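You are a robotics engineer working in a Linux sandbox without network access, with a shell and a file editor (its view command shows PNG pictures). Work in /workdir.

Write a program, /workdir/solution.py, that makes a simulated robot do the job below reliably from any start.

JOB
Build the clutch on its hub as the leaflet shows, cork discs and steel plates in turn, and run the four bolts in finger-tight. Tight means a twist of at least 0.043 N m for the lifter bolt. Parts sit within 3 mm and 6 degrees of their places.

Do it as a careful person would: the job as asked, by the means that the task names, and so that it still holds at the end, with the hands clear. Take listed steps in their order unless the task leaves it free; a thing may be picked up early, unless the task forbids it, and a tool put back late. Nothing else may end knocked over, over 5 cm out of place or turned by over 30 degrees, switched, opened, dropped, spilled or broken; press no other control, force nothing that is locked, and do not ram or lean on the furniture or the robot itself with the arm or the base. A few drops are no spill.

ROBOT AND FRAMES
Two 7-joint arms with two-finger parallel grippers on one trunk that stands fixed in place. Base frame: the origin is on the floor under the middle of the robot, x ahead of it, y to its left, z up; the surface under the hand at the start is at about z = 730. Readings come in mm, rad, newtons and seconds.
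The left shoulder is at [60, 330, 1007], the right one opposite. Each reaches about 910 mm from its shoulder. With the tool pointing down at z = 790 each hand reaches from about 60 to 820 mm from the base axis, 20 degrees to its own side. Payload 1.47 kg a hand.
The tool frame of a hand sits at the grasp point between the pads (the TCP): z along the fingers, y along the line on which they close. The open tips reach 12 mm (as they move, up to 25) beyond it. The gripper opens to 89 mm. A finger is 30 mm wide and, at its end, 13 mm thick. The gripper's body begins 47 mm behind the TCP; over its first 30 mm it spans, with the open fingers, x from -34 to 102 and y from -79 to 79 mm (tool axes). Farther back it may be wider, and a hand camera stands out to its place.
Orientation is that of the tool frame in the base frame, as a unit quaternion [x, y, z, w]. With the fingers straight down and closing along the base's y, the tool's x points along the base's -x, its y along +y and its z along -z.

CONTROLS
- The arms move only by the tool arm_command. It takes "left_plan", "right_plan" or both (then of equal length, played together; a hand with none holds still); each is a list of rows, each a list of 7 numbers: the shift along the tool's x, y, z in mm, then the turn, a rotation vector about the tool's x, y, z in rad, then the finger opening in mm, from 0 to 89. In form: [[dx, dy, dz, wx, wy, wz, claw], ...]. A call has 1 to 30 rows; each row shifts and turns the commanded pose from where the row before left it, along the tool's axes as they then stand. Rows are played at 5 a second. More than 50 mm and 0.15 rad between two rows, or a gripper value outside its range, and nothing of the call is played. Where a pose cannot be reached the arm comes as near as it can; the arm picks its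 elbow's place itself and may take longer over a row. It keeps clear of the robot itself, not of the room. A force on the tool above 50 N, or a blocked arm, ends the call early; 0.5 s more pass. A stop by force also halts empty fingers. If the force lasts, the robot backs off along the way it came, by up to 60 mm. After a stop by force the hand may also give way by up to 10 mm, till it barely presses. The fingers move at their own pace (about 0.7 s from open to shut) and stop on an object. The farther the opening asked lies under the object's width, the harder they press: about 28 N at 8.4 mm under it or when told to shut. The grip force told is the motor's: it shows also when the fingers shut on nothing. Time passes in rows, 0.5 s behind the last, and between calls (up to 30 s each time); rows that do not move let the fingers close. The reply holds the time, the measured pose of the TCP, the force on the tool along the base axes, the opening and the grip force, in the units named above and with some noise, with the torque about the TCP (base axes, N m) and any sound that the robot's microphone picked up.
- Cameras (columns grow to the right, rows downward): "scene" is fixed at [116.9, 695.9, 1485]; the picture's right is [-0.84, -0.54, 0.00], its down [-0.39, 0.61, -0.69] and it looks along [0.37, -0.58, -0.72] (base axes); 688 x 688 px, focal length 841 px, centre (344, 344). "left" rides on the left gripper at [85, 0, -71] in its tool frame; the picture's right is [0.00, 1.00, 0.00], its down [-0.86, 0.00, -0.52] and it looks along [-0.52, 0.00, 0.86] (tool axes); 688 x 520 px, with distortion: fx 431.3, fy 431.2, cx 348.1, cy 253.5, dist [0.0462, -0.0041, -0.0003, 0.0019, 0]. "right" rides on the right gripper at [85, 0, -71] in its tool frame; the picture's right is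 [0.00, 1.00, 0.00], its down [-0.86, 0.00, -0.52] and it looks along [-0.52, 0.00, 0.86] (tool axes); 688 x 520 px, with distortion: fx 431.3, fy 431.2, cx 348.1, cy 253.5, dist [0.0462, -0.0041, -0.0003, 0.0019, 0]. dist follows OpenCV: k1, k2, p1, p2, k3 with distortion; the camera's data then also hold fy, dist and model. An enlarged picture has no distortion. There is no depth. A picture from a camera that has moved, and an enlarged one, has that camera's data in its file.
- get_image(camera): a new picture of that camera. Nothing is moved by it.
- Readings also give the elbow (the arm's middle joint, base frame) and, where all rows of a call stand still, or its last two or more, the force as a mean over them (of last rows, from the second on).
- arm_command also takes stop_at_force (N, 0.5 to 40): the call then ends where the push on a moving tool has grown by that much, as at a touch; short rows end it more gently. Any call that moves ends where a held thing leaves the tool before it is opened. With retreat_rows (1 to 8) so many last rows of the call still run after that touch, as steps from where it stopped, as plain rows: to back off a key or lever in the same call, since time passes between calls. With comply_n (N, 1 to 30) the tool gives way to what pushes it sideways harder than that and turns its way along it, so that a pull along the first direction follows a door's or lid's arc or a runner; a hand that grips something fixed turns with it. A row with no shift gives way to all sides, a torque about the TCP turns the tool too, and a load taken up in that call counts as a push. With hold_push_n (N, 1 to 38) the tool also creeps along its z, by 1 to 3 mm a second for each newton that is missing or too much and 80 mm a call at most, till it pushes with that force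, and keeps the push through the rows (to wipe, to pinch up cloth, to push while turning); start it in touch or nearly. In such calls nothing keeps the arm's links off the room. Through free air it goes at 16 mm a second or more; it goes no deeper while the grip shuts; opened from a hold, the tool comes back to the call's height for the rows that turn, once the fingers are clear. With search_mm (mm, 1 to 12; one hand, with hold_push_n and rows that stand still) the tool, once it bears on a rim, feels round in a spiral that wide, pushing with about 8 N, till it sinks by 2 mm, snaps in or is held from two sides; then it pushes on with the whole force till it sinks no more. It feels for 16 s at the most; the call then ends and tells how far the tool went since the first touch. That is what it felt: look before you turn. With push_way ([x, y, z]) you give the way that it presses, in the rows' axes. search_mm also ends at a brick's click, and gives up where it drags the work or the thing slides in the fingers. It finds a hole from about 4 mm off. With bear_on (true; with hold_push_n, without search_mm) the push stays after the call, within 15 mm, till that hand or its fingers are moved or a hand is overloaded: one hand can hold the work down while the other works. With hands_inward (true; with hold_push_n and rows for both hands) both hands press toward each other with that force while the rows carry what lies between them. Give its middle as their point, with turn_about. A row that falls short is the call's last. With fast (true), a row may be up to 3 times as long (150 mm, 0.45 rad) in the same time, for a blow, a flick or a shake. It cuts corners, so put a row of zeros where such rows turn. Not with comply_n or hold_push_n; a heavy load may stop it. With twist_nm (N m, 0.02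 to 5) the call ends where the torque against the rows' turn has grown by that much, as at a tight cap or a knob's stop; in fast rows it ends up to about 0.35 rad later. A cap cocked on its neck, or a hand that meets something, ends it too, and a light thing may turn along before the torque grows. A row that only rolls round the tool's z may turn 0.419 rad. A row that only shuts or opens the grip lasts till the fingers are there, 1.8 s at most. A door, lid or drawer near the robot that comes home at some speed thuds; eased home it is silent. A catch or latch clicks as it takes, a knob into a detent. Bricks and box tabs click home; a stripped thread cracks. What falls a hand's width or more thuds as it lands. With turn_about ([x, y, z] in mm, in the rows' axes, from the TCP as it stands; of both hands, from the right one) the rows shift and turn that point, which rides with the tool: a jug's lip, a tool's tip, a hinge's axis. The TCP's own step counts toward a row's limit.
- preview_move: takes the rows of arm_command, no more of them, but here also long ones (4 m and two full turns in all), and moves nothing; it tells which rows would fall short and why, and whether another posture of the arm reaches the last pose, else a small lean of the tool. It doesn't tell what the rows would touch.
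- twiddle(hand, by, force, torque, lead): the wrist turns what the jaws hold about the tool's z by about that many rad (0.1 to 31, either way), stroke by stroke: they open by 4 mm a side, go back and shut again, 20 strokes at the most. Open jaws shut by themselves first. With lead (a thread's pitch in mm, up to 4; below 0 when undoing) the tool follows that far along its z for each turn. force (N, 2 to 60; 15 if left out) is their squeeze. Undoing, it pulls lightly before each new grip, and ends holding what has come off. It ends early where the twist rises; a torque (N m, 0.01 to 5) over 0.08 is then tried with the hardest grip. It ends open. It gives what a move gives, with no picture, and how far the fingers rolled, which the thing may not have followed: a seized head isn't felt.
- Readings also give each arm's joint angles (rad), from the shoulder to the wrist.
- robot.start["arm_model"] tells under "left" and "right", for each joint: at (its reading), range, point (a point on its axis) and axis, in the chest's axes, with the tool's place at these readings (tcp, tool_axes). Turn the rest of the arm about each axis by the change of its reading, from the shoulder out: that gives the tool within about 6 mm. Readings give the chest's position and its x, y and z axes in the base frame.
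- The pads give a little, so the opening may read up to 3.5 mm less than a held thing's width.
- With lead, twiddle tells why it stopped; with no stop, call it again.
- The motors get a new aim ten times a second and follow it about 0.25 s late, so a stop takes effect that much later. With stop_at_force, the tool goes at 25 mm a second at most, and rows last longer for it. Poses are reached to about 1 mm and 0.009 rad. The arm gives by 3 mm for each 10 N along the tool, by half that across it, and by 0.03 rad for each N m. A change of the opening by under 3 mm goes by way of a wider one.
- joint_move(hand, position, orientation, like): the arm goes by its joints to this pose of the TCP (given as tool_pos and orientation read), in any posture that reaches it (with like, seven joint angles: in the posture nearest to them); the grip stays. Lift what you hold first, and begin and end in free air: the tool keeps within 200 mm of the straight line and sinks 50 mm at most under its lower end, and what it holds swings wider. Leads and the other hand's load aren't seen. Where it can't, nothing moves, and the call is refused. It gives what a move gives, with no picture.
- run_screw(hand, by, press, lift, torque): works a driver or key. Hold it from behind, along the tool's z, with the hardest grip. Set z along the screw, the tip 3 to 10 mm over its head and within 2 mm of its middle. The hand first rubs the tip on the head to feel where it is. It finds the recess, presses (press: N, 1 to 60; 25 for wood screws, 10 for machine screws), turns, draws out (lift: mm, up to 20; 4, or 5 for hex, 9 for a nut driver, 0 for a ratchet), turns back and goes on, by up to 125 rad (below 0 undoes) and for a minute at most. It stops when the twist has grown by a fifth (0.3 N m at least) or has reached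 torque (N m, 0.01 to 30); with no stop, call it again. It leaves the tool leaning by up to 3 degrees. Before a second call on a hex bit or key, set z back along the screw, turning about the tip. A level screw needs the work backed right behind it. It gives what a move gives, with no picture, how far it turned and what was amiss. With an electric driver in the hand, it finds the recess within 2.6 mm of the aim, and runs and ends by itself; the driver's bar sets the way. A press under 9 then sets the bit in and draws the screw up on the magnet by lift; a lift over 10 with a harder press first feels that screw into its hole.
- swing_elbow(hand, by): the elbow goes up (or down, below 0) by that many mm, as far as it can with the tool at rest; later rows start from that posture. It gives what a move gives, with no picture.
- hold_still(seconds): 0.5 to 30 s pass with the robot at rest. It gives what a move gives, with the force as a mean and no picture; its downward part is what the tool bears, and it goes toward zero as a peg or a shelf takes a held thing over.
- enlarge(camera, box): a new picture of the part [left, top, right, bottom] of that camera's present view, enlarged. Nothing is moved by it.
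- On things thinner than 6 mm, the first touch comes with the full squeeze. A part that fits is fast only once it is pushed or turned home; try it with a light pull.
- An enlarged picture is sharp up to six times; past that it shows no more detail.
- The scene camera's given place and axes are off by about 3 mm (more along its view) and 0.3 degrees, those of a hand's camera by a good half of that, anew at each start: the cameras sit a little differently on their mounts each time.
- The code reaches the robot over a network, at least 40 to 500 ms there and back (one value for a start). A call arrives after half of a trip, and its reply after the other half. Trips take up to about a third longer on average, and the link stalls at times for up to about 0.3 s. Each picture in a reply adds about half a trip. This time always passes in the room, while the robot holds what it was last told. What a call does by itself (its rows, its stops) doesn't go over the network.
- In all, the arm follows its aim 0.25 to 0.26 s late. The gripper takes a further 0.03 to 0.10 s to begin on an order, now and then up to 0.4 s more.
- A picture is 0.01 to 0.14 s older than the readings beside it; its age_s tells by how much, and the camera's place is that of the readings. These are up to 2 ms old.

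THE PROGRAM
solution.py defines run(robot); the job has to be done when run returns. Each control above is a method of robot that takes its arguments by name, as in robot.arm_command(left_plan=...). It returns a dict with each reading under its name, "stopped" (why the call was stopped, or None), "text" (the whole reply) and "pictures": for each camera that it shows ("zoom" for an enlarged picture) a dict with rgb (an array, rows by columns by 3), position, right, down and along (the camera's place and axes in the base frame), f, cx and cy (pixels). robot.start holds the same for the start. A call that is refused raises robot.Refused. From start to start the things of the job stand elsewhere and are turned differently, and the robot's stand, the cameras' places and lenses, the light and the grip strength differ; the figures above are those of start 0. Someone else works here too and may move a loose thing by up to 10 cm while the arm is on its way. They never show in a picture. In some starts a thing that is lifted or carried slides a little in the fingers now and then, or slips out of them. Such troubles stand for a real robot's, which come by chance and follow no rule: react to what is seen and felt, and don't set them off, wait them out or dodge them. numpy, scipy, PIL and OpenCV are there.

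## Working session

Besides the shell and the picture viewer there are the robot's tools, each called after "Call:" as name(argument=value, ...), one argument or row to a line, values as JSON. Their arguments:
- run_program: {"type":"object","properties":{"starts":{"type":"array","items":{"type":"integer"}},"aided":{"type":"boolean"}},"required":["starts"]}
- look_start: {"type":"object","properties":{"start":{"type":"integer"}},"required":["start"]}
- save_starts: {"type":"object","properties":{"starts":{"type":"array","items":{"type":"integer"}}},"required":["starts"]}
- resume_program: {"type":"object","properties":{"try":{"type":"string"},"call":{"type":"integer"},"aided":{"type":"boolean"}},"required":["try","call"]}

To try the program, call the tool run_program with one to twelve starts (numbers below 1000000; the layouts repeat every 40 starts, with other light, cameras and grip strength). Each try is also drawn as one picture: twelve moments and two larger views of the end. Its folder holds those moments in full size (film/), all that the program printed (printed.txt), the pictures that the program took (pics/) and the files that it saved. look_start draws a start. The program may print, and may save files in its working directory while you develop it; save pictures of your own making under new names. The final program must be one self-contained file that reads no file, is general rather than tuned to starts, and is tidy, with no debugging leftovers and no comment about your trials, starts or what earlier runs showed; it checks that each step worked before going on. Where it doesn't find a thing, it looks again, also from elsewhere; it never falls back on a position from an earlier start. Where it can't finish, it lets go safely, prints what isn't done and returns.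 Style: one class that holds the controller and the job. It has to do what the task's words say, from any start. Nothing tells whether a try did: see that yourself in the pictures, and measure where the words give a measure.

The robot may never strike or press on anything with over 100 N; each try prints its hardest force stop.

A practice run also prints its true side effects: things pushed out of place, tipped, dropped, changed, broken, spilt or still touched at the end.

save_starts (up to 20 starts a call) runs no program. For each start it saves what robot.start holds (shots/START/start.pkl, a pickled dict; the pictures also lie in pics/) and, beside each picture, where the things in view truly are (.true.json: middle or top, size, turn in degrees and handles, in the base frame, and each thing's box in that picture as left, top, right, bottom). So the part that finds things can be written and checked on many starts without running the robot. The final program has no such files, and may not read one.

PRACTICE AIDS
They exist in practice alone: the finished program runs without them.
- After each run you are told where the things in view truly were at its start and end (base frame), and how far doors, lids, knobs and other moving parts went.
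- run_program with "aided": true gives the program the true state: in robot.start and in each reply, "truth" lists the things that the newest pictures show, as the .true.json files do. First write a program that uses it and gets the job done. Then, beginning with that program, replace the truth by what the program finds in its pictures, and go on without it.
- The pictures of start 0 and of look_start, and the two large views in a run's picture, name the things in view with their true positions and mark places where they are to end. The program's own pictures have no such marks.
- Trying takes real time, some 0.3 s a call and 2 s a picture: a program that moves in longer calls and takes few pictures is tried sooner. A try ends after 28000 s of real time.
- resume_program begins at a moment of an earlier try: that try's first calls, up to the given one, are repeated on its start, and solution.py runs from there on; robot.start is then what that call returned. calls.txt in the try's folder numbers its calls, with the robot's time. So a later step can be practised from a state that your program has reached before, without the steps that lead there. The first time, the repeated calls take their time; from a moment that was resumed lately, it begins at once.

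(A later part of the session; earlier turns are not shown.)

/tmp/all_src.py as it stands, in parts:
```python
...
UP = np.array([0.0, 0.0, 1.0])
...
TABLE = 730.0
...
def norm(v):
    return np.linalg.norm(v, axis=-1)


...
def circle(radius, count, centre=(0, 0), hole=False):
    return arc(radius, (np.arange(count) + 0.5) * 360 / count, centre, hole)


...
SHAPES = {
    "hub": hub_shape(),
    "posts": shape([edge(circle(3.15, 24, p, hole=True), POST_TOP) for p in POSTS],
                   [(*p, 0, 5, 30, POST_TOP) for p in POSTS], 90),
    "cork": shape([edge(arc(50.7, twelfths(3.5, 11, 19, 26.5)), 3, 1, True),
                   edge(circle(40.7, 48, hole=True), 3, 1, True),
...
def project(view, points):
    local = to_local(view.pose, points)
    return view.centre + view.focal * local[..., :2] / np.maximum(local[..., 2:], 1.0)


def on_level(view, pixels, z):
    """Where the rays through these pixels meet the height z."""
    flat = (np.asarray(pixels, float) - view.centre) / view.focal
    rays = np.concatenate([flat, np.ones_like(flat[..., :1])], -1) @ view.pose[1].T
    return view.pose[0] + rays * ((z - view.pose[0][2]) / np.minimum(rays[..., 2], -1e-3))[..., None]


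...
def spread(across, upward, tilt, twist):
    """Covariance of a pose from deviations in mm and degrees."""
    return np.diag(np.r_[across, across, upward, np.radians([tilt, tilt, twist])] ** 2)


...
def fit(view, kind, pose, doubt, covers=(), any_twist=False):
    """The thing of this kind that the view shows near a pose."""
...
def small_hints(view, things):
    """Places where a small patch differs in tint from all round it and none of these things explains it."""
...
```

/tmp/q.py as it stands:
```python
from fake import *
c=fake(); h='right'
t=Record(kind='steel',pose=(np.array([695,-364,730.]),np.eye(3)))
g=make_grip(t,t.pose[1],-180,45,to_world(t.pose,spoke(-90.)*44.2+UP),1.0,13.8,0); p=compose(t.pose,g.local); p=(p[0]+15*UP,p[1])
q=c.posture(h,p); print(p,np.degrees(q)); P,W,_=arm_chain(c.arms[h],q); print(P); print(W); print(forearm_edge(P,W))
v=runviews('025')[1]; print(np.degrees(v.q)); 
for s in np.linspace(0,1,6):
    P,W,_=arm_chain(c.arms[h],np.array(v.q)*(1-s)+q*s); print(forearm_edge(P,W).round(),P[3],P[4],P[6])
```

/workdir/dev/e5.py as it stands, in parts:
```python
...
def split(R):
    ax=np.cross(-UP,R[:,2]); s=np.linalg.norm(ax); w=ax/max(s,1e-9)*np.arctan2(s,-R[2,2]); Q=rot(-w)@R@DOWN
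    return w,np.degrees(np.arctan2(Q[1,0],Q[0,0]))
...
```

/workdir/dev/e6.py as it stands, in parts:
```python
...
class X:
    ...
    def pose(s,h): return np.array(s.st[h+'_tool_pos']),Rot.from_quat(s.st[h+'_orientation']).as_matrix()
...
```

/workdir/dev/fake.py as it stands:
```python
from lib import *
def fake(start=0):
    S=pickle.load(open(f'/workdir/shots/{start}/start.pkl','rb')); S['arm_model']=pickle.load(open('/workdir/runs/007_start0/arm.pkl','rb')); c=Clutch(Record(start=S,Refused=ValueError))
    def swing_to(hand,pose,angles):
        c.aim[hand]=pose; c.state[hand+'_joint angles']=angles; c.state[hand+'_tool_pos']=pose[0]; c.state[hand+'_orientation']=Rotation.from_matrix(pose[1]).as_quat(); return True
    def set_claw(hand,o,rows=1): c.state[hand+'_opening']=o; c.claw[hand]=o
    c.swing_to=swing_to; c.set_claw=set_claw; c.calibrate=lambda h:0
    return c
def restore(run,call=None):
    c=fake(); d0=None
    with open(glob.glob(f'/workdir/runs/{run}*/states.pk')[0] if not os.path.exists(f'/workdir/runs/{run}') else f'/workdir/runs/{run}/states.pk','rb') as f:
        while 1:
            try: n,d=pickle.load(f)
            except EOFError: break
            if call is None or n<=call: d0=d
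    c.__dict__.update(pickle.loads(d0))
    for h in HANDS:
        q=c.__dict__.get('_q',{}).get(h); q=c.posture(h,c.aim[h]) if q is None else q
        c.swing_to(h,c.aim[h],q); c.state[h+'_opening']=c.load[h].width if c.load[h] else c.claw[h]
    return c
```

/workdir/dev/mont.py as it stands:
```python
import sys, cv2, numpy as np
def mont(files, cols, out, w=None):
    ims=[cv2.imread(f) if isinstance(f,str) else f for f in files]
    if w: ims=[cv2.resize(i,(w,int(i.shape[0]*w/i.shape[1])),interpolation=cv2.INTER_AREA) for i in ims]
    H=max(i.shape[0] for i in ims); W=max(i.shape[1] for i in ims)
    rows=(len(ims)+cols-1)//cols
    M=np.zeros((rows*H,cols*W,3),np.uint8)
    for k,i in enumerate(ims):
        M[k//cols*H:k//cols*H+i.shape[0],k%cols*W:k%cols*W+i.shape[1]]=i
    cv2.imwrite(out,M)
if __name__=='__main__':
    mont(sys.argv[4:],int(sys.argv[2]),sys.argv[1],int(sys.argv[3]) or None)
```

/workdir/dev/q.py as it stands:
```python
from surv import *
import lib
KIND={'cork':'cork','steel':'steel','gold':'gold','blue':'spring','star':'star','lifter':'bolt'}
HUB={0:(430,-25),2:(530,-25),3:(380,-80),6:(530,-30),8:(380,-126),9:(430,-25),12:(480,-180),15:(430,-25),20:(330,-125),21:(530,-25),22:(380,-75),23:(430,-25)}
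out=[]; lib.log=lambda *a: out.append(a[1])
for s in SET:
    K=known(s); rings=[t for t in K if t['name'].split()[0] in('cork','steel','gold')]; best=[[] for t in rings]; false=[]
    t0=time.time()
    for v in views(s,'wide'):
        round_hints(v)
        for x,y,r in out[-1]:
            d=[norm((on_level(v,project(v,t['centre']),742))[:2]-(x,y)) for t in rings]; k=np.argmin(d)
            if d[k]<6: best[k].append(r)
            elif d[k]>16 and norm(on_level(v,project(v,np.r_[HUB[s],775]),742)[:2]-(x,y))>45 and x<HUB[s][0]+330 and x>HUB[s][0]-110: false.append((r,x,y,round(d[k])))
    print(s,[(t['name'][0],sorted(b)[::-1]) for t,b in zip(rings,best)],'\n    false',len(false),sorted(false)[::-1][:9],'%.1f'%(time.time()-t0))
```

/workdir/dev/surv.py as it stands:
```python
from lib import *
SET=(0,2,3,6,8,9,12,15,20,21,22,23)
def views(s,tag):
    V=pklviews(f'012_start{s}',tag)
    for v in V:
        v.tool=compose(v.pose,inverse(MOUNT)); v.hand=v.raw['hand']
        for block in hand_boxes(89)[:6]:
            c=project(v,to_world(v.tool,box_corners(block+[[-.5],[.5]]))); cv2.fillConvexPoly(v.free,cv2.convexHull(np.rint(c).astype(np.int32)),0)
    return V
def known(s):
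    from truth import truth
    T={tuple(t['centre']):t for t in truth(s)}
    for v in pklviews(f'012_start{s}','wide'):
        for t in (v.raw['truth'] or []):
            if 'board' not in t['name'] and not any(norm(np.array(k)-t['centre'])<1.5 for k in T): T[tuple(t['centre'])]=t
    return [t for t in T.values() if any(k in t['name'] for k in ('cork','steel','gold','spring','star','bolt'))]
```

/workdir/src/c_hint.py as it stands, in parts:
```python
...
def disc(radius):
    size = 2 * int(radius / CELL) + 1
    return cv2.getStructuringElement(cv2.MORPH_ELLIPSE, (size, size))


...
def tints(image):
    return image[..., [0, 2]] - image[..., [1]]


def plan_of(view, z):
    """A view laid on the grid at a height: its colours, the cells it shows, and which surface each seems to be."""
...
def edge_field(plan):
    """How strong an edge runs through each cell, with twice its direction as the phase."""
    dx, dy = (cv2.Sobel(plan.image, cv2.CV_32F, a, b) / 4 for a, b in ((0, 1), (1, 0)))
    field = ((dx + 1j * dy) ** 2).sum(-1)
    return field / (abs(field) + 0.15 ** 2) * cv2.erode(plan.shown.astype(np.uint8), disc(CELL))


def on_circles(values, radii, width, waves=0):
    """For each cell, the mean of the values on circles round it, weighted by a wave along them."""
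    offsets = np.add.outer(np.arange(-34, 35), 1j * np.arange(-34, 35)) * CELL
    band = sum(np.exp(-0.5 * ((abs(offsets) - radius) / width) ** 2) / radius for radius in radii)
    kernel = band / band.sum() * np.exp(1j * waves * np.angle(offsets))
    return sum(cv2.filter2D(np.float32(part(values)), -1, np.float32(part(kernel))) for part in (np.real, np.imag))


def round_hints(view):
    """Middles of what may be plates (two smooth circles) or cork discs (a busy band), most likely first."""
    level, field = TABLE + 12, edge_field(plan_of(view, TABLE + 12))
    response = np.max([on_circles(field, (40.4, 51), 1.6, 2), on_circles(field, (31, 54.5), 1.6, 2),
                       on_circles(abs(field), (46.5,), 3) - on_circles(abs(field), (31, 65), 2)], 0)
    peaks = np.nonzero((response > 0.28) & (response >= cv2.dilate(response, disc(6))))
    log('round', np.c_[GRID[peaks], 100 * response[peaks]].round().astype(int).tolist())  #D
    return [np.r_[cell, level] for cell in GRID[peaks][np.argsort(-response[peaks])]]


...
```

View /workdir/view/a.png

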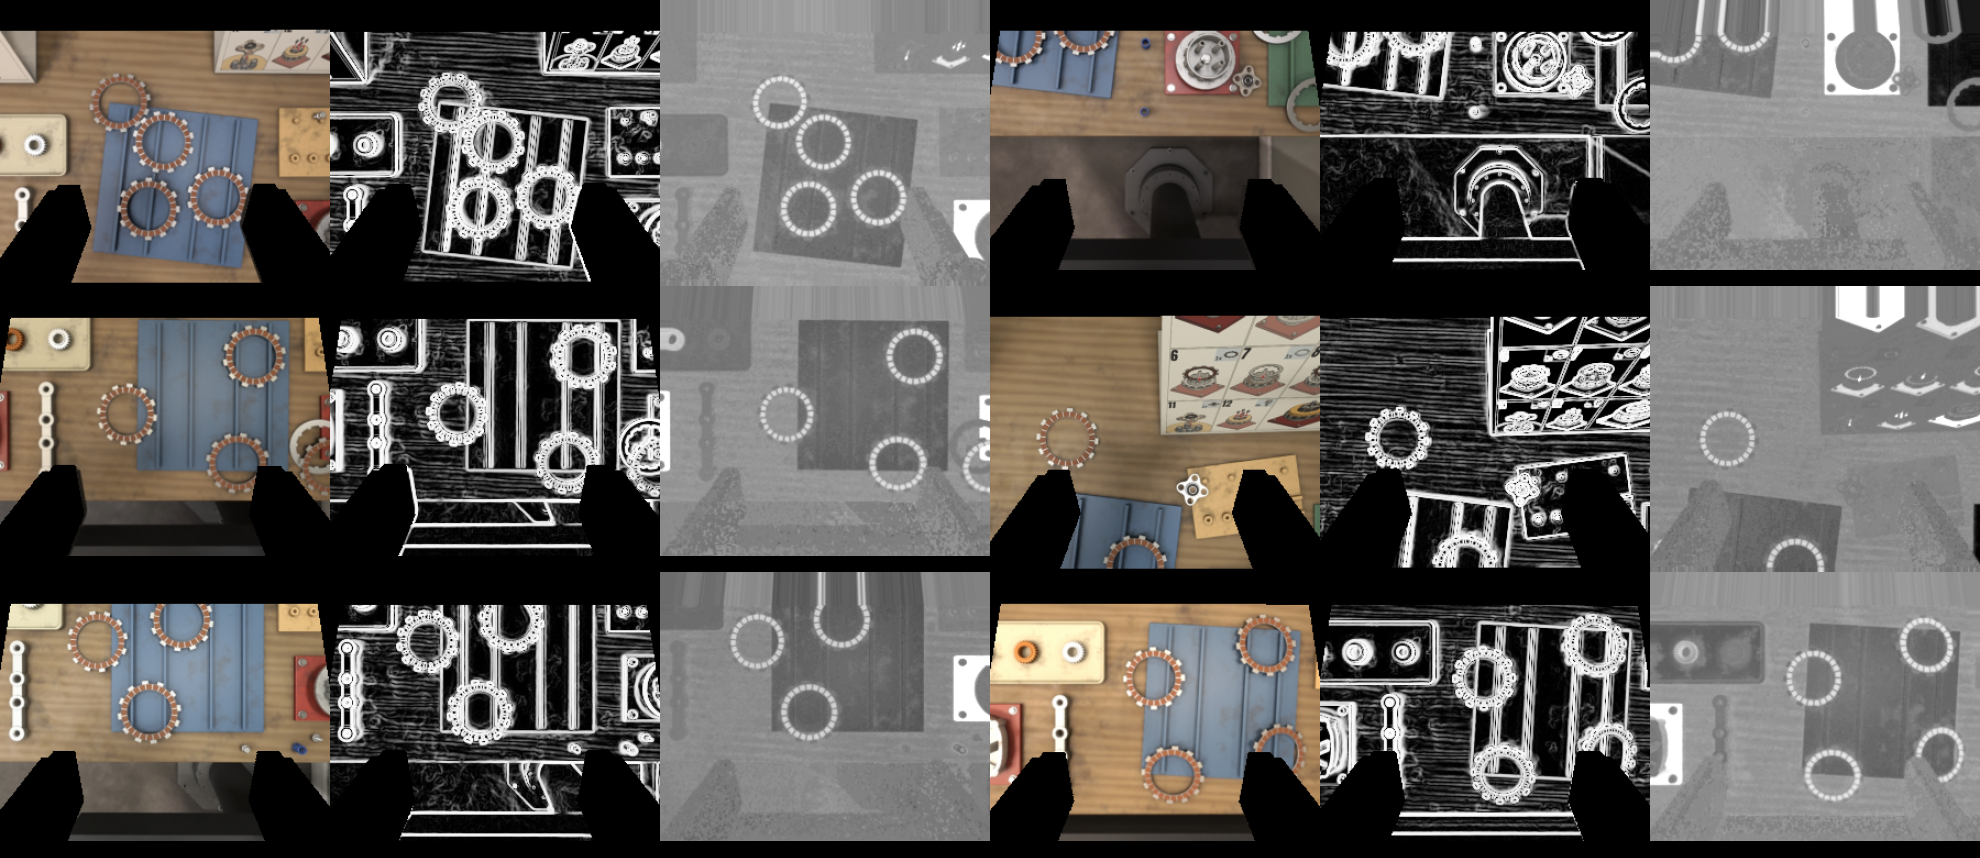

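```bash
cd /workdir; python3 - <<'E'
p='src/c_hint.py'; s=open(p).read()
a=s.index('def round_hints'); b=s.index('    peaks = np.nonzero')
s=s[:a]+'''def round_hints(view):
    """Middles of what may be plates (two smooth circles) or cork discs (a reddish band), most likely first."""
    level = TABLE + 12
    plan = plan_of(view, level)
    field, redness = edge_field(plan), tints(plan.image) @ np.float32([1, 0.5])
    band = np.minimum(cv2.morphologyEx(cv2.blur(redness, (2, 2)), cv2.MORPH_TOPHAT, disc(10)) / 0.14, 1) * plan.shown
    response = np.max([on_circles(field, (40.4, 51), 1.6, 2), on_circles(field, (31, 54.5), 1.6, 2),
                       on_circles(band, (45.5,), 2) - on_circles(band, (33, 58), 2)], 0)
'''+s[b:]
open(p,'w').write(s)
E
cd dev; python3 q.py
```

```text
0 [('c', [90, 69, 30]), ('s', [52, 36, 36]), ('c', [92, 91, 38]), ('s', [66, 53]), ('c', [85, 55, 34]), ('s', [94, 93, 66]), ('c', [94, 94, 92, 49]), ('g', [87, 82])] 
    false 5 [(36, 582, -302, 20), (36, 424, -278, 18), (35, 400, -262, 16), (29, 482, -430, 19), (28, 618, -100, 216)] 1.7
2 [('c', [93, 52, 46, 37]), ('s', [60, 48, 42, 41, 30]), ('c', [89, 48, 38]), ('s', [61, 47, 45, 44]), ('c', [73, 48]), ('s', [70, 49, 49, 48]), ('c', [92, 89]), ('g', [87, 81, 45, 31])] 
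    false 9 [(32, 604, 176, 19), (30, 854, -176, 238), (29, 700, 262, 32), (29, 696, -294, 89), (29, 476, -368, 18), (28, 858, -168, 242), (28, 706, 266, 29), (28, 480, -374, 20), (28, 480, -384, 21)] 1.8
3 [('c', [72, 51]), ('s', [51, 43, 42]), ('c', [81, 79]), ('s', [53, 46]), ('c', [52, 43, 29]), ('s', [48, 30]), ('c', [93, 93, 92, 68, 35]), ('g', [86, 70])] 
    false 10 [(33, 518, 102, 22), (33, 516, 104, 21), (31, 506, 106, 19), (30, 324, 132, 22), (29, 530, 102, 28), (29, 508, 102, 21), (29, 506, 100, 24), (29, 350, 614, 263), (28, 366, -482, 19)] 1.6
6 [('c', [94, 66, 38]), ('s', [54, 53, 47, 31, 31]), ('c', [84, 83, 59, 48]), ('s', [59, 57, 57]), ('c', [80]), ('s', [57, 53, 29, 28]), ('c', [89, 76, 70]), ('g', [68, 30])] 
    false 13 [(37, 854, -168, 129), (34, 844, -140, 135), (33, 858, -156, 138), (33, 858, -178, 130), (33, 844, -182, 115), (32, 856, -158, 136), (32, 838, -174, 112), (31, 844, -154, 127), (30, 600, -254, 21)] 1.5
8 [('c', [87, 66, 65, 51, 45, 42]), ('s', [44, 42]), ('c', [92, 91, 40]), ('s', [72, 57]), ('c', [85, 84, 67]), ('s', [47]), ('c', [83, 66, 61, 56, 35, 31]), ('g', [80])] 
    false 5 [(31, 376, 578, 340), (31, 376, 192, 17), (31, 362, -504, 17), (29, 568, 134, 20), (29, 426, 490, 240)] 1.7
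9 [('c', [93, 93, 60, 41]), ('s', [65, 53]), ('c', [75, 72, 71]), ('s', [55, 52, 45, 37, 37]), ('c', [75, 59]), ('s', [45, 40, 39]), ('c', [95, 91, 44]), ('g', [84, 84, 29])] 
    false 5 [(33, 442, 286, 18), (32, 424, -240, 17), (31, 436, 140, 17), (29, 592, -426, 18), (29, 586, -392, 18)] 1.7
12 [('c', [86, 85, 36]), ('s', [58, 34]), ('c', [91, 88, 81]), ('s', [39, 39, 34]), ('c', [94, 93, 68, 34]), ('s', [54, 29]), ('c', [94, 63, 59, 38, 30]), ('g', [77, 75, 30])] 
    false 9 [(37, 476, 526, 345), (32, 456, 128, 80), (30, 784, 504, 423), (30, 646, 550, 399), (30, 458, 532, 347), (30, 434, 28, 25), (29, 806, -392, 247), (29, 644, -590, 20), (28, 652, 552, 402)] 1.7
15 [('c', [93, 92, 53]), ('s', [69, 56, 44, 40]), ('c', [75, 68, 59, 40]), ('s', [60, 32, 29]), ('c', [83, 58]), ('s', [62, 47, 42]), ('c', [84, 82, 51]), ('g', [88, 79])] 
    false 8 [(37, 528, -316, 88), (37, 450, 292, 18), (34, 526, -318, 92), (33, 530, -316, 86), (31, 594, -266, 23), (30, 464, 100, 18), (29, 464, 108, 18), (28, 598, -266, 17)] 1.8
20 [('c', [78, 32]), ('s', []), ('c', [88, 60]), ('s', [61, 47]), ('c', [85, 67, 47]), ('s', []), ('c', [91, 90, 86, 83]), ('g', [])] 
    false 8 [(33, 508, 58, 22), (32, 324, 580, 321), (30, 502, -202, 267), (29, 518, 64, 18), (29, 512, -398, 194), (29, 338, 590, 325), (29, 316, 588, 331), (28, 374, 492, 221)] 1.6
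21 [('c', [89, 87, 60]), ('s', [57, 47, 43]), ('c', [93, 79, 76, 64, 36, 30]), ('s', [94, 94, 93]), ('c', [86]), ('s', [67, 63, 55]), ('c', [88, 86]), ('g', [79, 77, 67, 66])] 
    false 15 [(39, 676, -286, 19), (38, 680, -284, 18), (36, 672, -298, 22), (35, 684, -282, 17), (35, 528, -204, 17), (33, 680, 344, 21), (33, 668, 344, 19), (32, 674, -306, 20), (31, 508, -202, 24)] 1.8
22 [('c', [93, 87, 50]), ('s', []), ('c', [92, 92, 83, 51]), ('s', [51, 50]), ('c', [84, 50]), ('s', [48]), ('c', [78, 78]), ('g', [68])] 
    false 6 [(34, 460, 110, 20), (29, 512, -340, 106), (29, 448, 108, 21), (28, 512, -342, 108), (28, 352, 214, 21), (28, 338, 616, 299)] 1.6
23 [('c', [81, 69]), ('s', [53, 33]), ('c', [93, 92]), ('s', [61, 57]), ('c', [82, 59]), ('s', [95, 92, 42, 35]), ('c', [93, 69, 67, 37]), ('g', [89, 88])] 
    false 7 [(36, 388, 294, 20), (34, 548, 236, 21), (32, 538, 236, 26), (31, 604, -334, 19), (30, 608, -306, 20), (29, 754, -234, 187), (28, 572, -312, 17)] 1.4
```

```bash
cd /workdir/dev; cat >> surv.py <<'E'
HUB={0:(430,-25),2:(530,-25),3:(380,-80),6:(530,-30),8:(380,-126),9:(430,-25),12:(480,-180),15:(430,-25),20:(330,-125),21:(530,-25),22:(380,-75),23:(430,-25)}
KIND={'cork':'cork','steel':'steel','gold':'gold','blue':'spring','star':'star','lifter':'bolt'}
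def kind_of(t): return KIND[t['name'].split()[0]]
E
cat > q.py <<'E'
from surv import *
import lib; lib.log=lambda *a:0
rows=[]
for s in SET:
    K=known(s); V=views(s,'wide')
    hub=max((fit(v,'hub',(np.r_[HUB[s],738.],np.eye(3)),spread(5,1,.3,1)) for v in (V[3],V[7],V[2])),key=lambda t:t.score)
    small=[t for t in K if kind_of(t) in('spring','bolt','star')]; seen=[0]*len(small)
    for v in V:
        things=[hub]+[fit(v,kind_of(t),(np.array(t['centre'])-UP*SHAPES[kind_of(t)].height/2,np.eye(3)),spread(2,2,6,2),any_twist=True) for t in K if kind_of(t) in('cork','steel','gold')]
        for h in small_hints(v,things):
            rel=h.point-hub.pose[0]
            if not(-130<rel[0]<330 and -450<rel[1]<480) or (rel[0]>280 and abs(rel[1])<260): continue
            d=[norm(on_level(v,project(v,t['centre']),743)-h.point) for t in small]; k=np.argmin(d)
            ok=d[k]<14; seen[k]+=ok
            rows.append((s,kind_of(small[k]) if ok else '-',*rel[:2],h.size,h.area,*h.tint,*h.ground))
    print(s,'%.2f'%hub.score,[(kind_of(t)[:2],n) for t,n in zip(small,seen)])
pickle.dump(rows,open('/tmp/rows.pkl','wb'))
im=np.full((800,1600,3),255,np.uint8); col={'-':(0,0,255),'spring':(255,0,0),'bolt':(0,160,0),'star':(0,0,0)}
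for r in rows:
    cv2.circle(im,(int(400+r[7]*700),int(300+r[6]*700)),2,col[r[1]],-1); cv2.circle(im,(int(1200+r[3]*.8),int(350-r[2]*.8)),2,col[r[1]],-1)
    cv2.circle(im,(int(850+r[4]*8),int(790-min(r[5],1200)/4)),2,col[r[1]],-1)
cv2.line(im,(400,0),(400,800),0); cv2.line(im,(0,300),(800,300),0); cv2.imwrite('../view/a.png',im); print(sum(r[1]=='-' for r in rows),len(rows))
E
python3 q.py
```

```text
Traceback (most recent call last):
  File "/workdir/dev/q.py", line 10, in <module>
    for h in small_hints(v,things):
             ~~~~~~~~~~~^^^^^^^^^^
  File "/tmp/all_src.py", line 552, in small_hints
    odd[odd] = in_sight(view, floor) & ~behind_things(floor, view, things, -3)
               ~~~~~~~~^^^^^^^^^^^^^
  File "/tmp/all_src.py", line 259, in in_sight
    return sample(view.free, project(view, points), cv2.BORDER_CONSTANT) > 0
           ~~~~~~^^^^^^^^^^^^^^^^^^^^^^^^^^^^^^^^^^^^^^^^^^^^^^^^^^^^^^^
  File "/tmp/all_src.py", line 253, in sample
    values = cv2.remap(image, rows, None, cv2.INTER_LINEAR, borderMode=border)
cv2.error: OpenCV(4.12.0) /io/opencv/modules/imgproc/src/imgwarp.cpp:1713: error: (-215:Assertion failed) dst.cols < SHRT_MAX && dst.rows < SHRT_MAX && src.cols < SHRT_MAX && src.rows < SHRT_MAX in function 'remap'
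```

View /workdir/view/a.png

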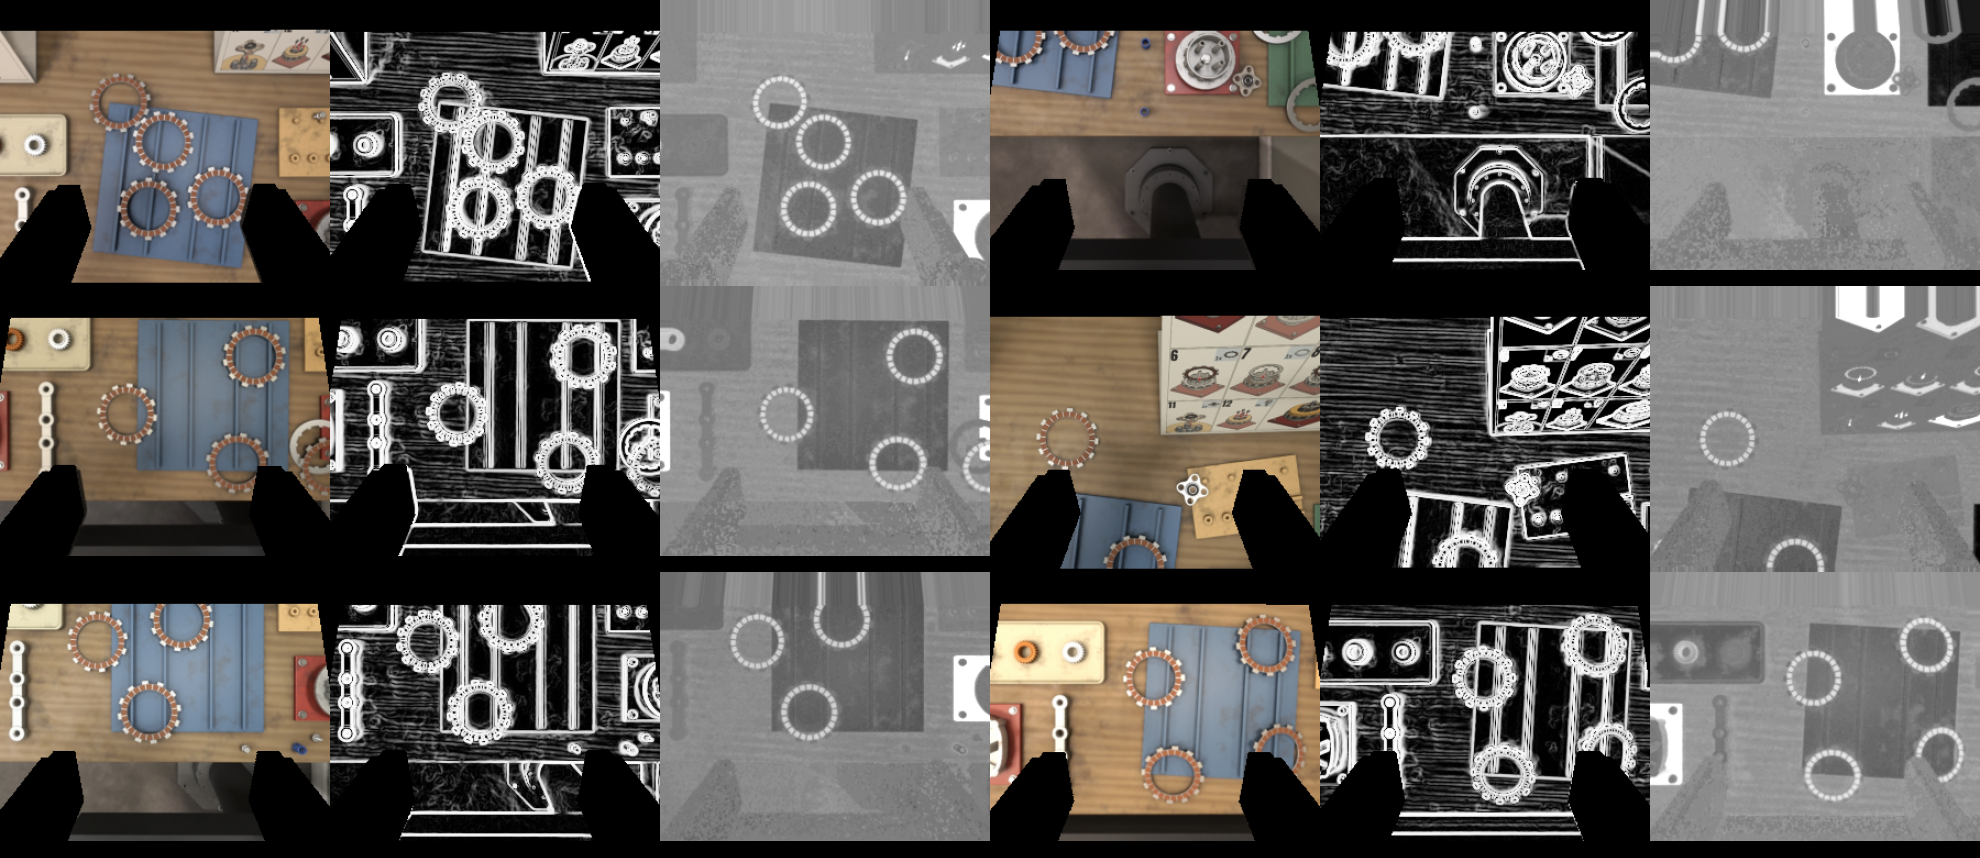

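```bash
cd /workdir; wc -l src/*; cat src/a_base.py src/b_shapes.py
```

```text
  101 src/a_base.py
  123 src/b_shapes.py
  246 src/c_fit.py
   89 src/c_hint.py
  117 src/d_hand.py
  143 src/e_room.py
  136 src/m_core.py
  131 src/n_travel.py
  252 src/p_handle.py
 1338 total
"""Builds a multi-plate clutch on its hub with two arms and their hand cameras.

Lengths are in mm, angles in radians unless a name or a docstring says degrees.
A pose is a pair (position, rotation matrix).
"""
from bisect import bisect
from itertools import islice, product
from operator import attrgetter, itemgetter
from types import SimpleNamespace as Record

import cv2
import numpy as np
from scipy.spatial.distance import cdist
from scipy.spatial.transform import Rotation

HANDS = ("left", "right")
RINGS, SLIM = ("cork", "steel"), ("spring", "bolt")
UP = np.array([0.0, 0.0, 1.0])
FINGERS_DOWN = np.diag([-1.0, 1.0, -1.0])
TABLE = 730.0
RIB_TOP = TABLE + 13
LEVELS = (TABLE, TABLE + 6, RIB_TOP)
CRUISE = TABLE + 115
HOVER = 15.0
RELEASE = 5.5
ROLL = 23.0
FINGER_TIGHT = 0.1


# ---------------------------------------------------------------- geometry

def unit(v):
    v = np.asarray(v, float)
    return v / np.maximum(np.linalg.norm(v, axis=-1, keepdims=True), 1e-9)


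def norm(v):
    return np.linalg.norm(v, axis=-1)


def turn(vector):
    """Rotation matrix of a rotation vector."""
    return cv2.Rodrigues(np.array(vector, float))[0]


def turn_of(matrix):
    return Rotation.from_matrix(matrix).as_rotvec()


def about_x(degrees):
    return turn([np.radians(degrees), 0, 0])


def about_y(degrees):
    return turn([0, np.radians(degrees), 0])


def about_z(degrees):
    return turn([0, 0, np.radians(degrees)])


def swing(start, end):
    """The shortest rotation that takes one direction to another."""
    axis = np.cross(unit(start), unit(end))
    if norm(axis) < 1e-9:
        axis = np.cross(unit(start), [0.6, 0.8, 0.0]) * 1e-8
    return turn(unit(axis * 1e6) * np.arctan2(norm(axis), unit(start) @ unit(end)))


def degrees_between(a, b):
    return np.degrees(np.arccos(np.clip(unit(a) @ unit(b), -1, 1)))


def wrap(value, period=360.0):
    return (value + period / 2) % period - period / 2


def heading(v):
    """Degrees from the x axis to a vector, seen from above."""
    return np.degrees(np.arctan2(v[1], v[0]))


def spoke(degrees):
    a = np.radians(degrees)
    return np.stack([np.cos(a), np.sin(a), 0 * a], -1)


def to_world(pose, points):
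    return np.asarray(points, float) @ pose[1].T + pose[0]


def to_local(pose, points):
    return (np.asarray(points, float) - pose[0]) @ pose[1]


def compose(outer, inner):
    return to_world(outer, inner[0]), outer[1] @ inner[1]


def inverse(pose):
    return -pose[1].T @ pose[0], pose[1].T


# ------------------------------------------------------------------ shapes
# A shape has its origin under its middle and z along its axis. It is a set of
# edge points (place, tangent, normal of the wall, +1 for an upper edge or -1
# for a lower one, 1 if the edge looks the same at any turn about z) and a set
# of tubes (x, y, inner radius, outer radius, bottom, top) that hide edges.

def arc(radius, degrees, centre=(0, 0), hole=False):
    """Points of a circle at the given angles, with the normals of its wall."""
    way = spoke(np.asarray(degrees, float).ravel())
    return way * radius + [*centre, 0], -way if hole else way


def circle(radius, count, centre=(0, 0), hole=False):
    return arc(radius, (np.arange(count) + 0.5) * 360 / count, centre, hole)


def repeated(points, normals, count, first=0.0):
    turns = [about_z(first + 360 / count * k) for k in range(count)]
    flat = [np.c_[np.array(a, float), np.zeros(len(a))] for a in (points, normals)]
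    return tuple(np.vstack([a @ t.T for t in turns]) for a in flat)


def edge(contour, z, side=1, is_round=False):
    points, normals = contour
    tags = np.tile([side, is_round], (len(points), 1))
    return np.c_[points + z * UP, np.cross(UP, normals), normals, tags]


def wall(contour, bottom, top, is_round=False):
    return np.vstack([edge(contour, top, 1, is_round), edge(contour, bottom, -1, is_round)])


def shape(edges, tubes, period, flanks=()):
    tubes = np.array(tubes, float)
    return Record(edges=np.vstack(edges), tubes=tubes, period=period, flanks=flanks,
                  radius=(norm(tubes[:, :2]) + tubes[:, 3]).max(), height=tubes[:, 5].max())


def twelfths(*offsets):
    return np.add.outer(np.arange(12) * 30.0, offsets)


def teeth(root, tip, width):
    """Tips and flanks of twelve square teeth."""
    way, half, middle = np.sign(tip - root), width / 2, (root + tip) / 2
    return repeated([(tip, -half / 2), (tip, half / 2), (middle, -half), (middle, half)],
                    [(way, 0), (way, 0), (0, -1), (0, 1)], 12)


def star_rim():
    half = np.array([(20.4, 5), (22.2, 9), (23.2, 14.3), (22.5, 18.7)])
    slant = spoke(np.array([-25.0, -21, 0, 22]))[:, :2]
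    return repeated([(19, 0), *half, (21.1, 21.1), *half[:, ::-1]],
                    [(1, 0), *slant, (0.707, 0.707), *slant[:, ::-1]], 4)


def hub_shape():
    sides = ([(58.6, y) for y in range(-60, 61, 15)], [(x, 68.4) for x in range(-48, 49, 16)])
    edges = [wall(circle(51.8, 60), FLANGE_TOP - 4, FLANGE_TOP, True),
             edge(circle(36.1, 48), DRUM_TOP, 1, True),
             edge(circle(34.2, 48, hole=True), DRUM_TOP, 1, True),
             edge(repeated(sides[0], [(1, 0)] * len(sides[0]), 2), 0),
             edge(repeated(sides[1], [(0, 1)] * len(sides[1]), 2), 0)]
    edges += [edge(circle(3.15, 12, p, hole=True), POST_TOP) for p in POSTS]
    posts = [(*p, 0, 5, 30, POST_TOP) for p in POSTS]
    tubes = [(0, 0, 0, 51.8, FLANGE_TOP - 4, FLANGE_TOP), (0, 0, 34.2, 36.1, FLANGE_TOP, DRUM_TOP),
             (0, 0, 34.2, 39, FLANGE_TOP, DRUM_TOP - 6), (0, 0, 0, 25, 0, FLANGE_TOP),
             *[(*screw, 0, 7.5, 0, 5.5) for screw in SCREWS]]
    return shape(edges, tubes + posts, 180, [(*p, 5, DRUM_TOP + 2, POST_TOP - 2) for p in POSTS])


def bolt_shape():
    corners = [[*(5.77 * spoke(angle) + z * UP), *UP, *spoke(angle + slant), 0, 0]
               for angle in np.arange(30.0, 360, 60) for z, slant in ((15.5, -25), (16.7, 25), (17.9, -25), (19.1, 25))]
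    edges = [edge(circle(4.45, 16), 21, 1, True), wall(circle(7, 28), 13, 14.15, True),
             edge(circle(2.9, 10), 0.4, -1, True), corners,
             edge(repeated([(5, -1.73), (5, 0), (5, 1.73)], [(1, 0)] * 3, 6), 20.4)]
    return shape(edges, [(0, 0, 0, 3, 0, 13), (0, 0, 0, 7, 13, 14.15), (0, 0, 0, 5.2, 14.15, 20.4)], 60,
                 [(0, 0, 2.8, 1, 12)])


def coil(turns=5.5, end=0.9, rise=2.05, radius=6.8, low=1.08):
    """The middle of a spring's wire; the coils at its ends lie closer."""
    along = np.linspace(0, turns, int(turns * 64))
    heights = np.interp(along, [0, end, turns - end, turns], [low, low + rise, 22 - low - rise, 22 - low])
    return radius * spoke(360 * along) + heights[:, None] * UP


COIL, WIRE = coil(), 1.06
POST = 14.85
POSTS = [(POST, POST), (-POST, -POST), (-POST, POST), (POST, -POST)]
SCREWS = list(product((-48, 48), (-58, 58)))
FLANGE, FLANGE_TOP, DRUM_TOP, POST_TOP = 51.8, 26.0, 51.8, 71.6
BASE_TOP, BOLT_SEAT = TABLE + 8, 61.7
SHAPES = {
    "hub": hub_shape(),
    "posts": shape([edge(circle(3.15, 24, p, hole=True), POST_TOP) for p in POSTS],
                   [(*p, 0, 5, 30, POST_TOP) for p in POSTS], 90),
    "cork": shape([edge(arc(50.7, twelfths(3.5, 11, 19, 26.5)), 3, 1, True),
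                   edge(circle(40.7, 48, hole=True), 3, 1, True),
                   edge(circle(40.05, 48, hole=True), 2.1, 1, True),
                   edge(circle(40.05, 48, hole=True), 0.7, -1, True),
                   edge(teeth(52, 57, 11.2), 2.3)],
                  [(0, 0, 40.1, 51, 0, 3)], 30),
    "steel": shape([wall(circle(51.1, 72), 0, 2, True),
                    wall(arc(40.2, twelfths(8, 15, 22), hole=True), 0, 2, True),
                    edge(teeth(40.2, 37.3, 6.2), 2)],
                   [(0, 0, 40.2, 51.1, 0, 2)], 30),
    "gold": shape([edge(circle(51.5, 60), 13.4, 1, True), edge(circle(52.9, 60), 12, 1, True),
                   edge(circle(52.9, 60), 1, -1, True),
                   edge(circle(29.7, 40, hole=True), 12.6, 1, True),
                   edge(circle(11.3, 20, hole=True), 3.4, 1, True),
                   *[edge(circle(5.5, 12, p, hole=True), 3.4) for p in POSTS]],
                  [(0, 0, 29.3, 53, 0, 12.4), (0, 0, 11.3, 30, 0, 3.4)], 90),
    "star": shape([wall(star_rim(), 0.4, 4.7),
                   edge(circle(10.45, 28), 7.5, 1, True), edge(circle(7, 20), 7.5, 1, True),
                   *[edge(circle(5.5, 12, p, hole=True), 5) for p in POSTS]],
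                  [(0, 0, 5, 13, 0, 8), *[(*p, 5.5, 8.5, 0, 5) for p in POSTS]], 90),
    "spring": shape([wall(circle(6.85, 24), 1.8, 20.2, True)], [(0, 0, 5.7, 8, 0, 22)], 360),
    "bolt": bolt_shape(),
}
```

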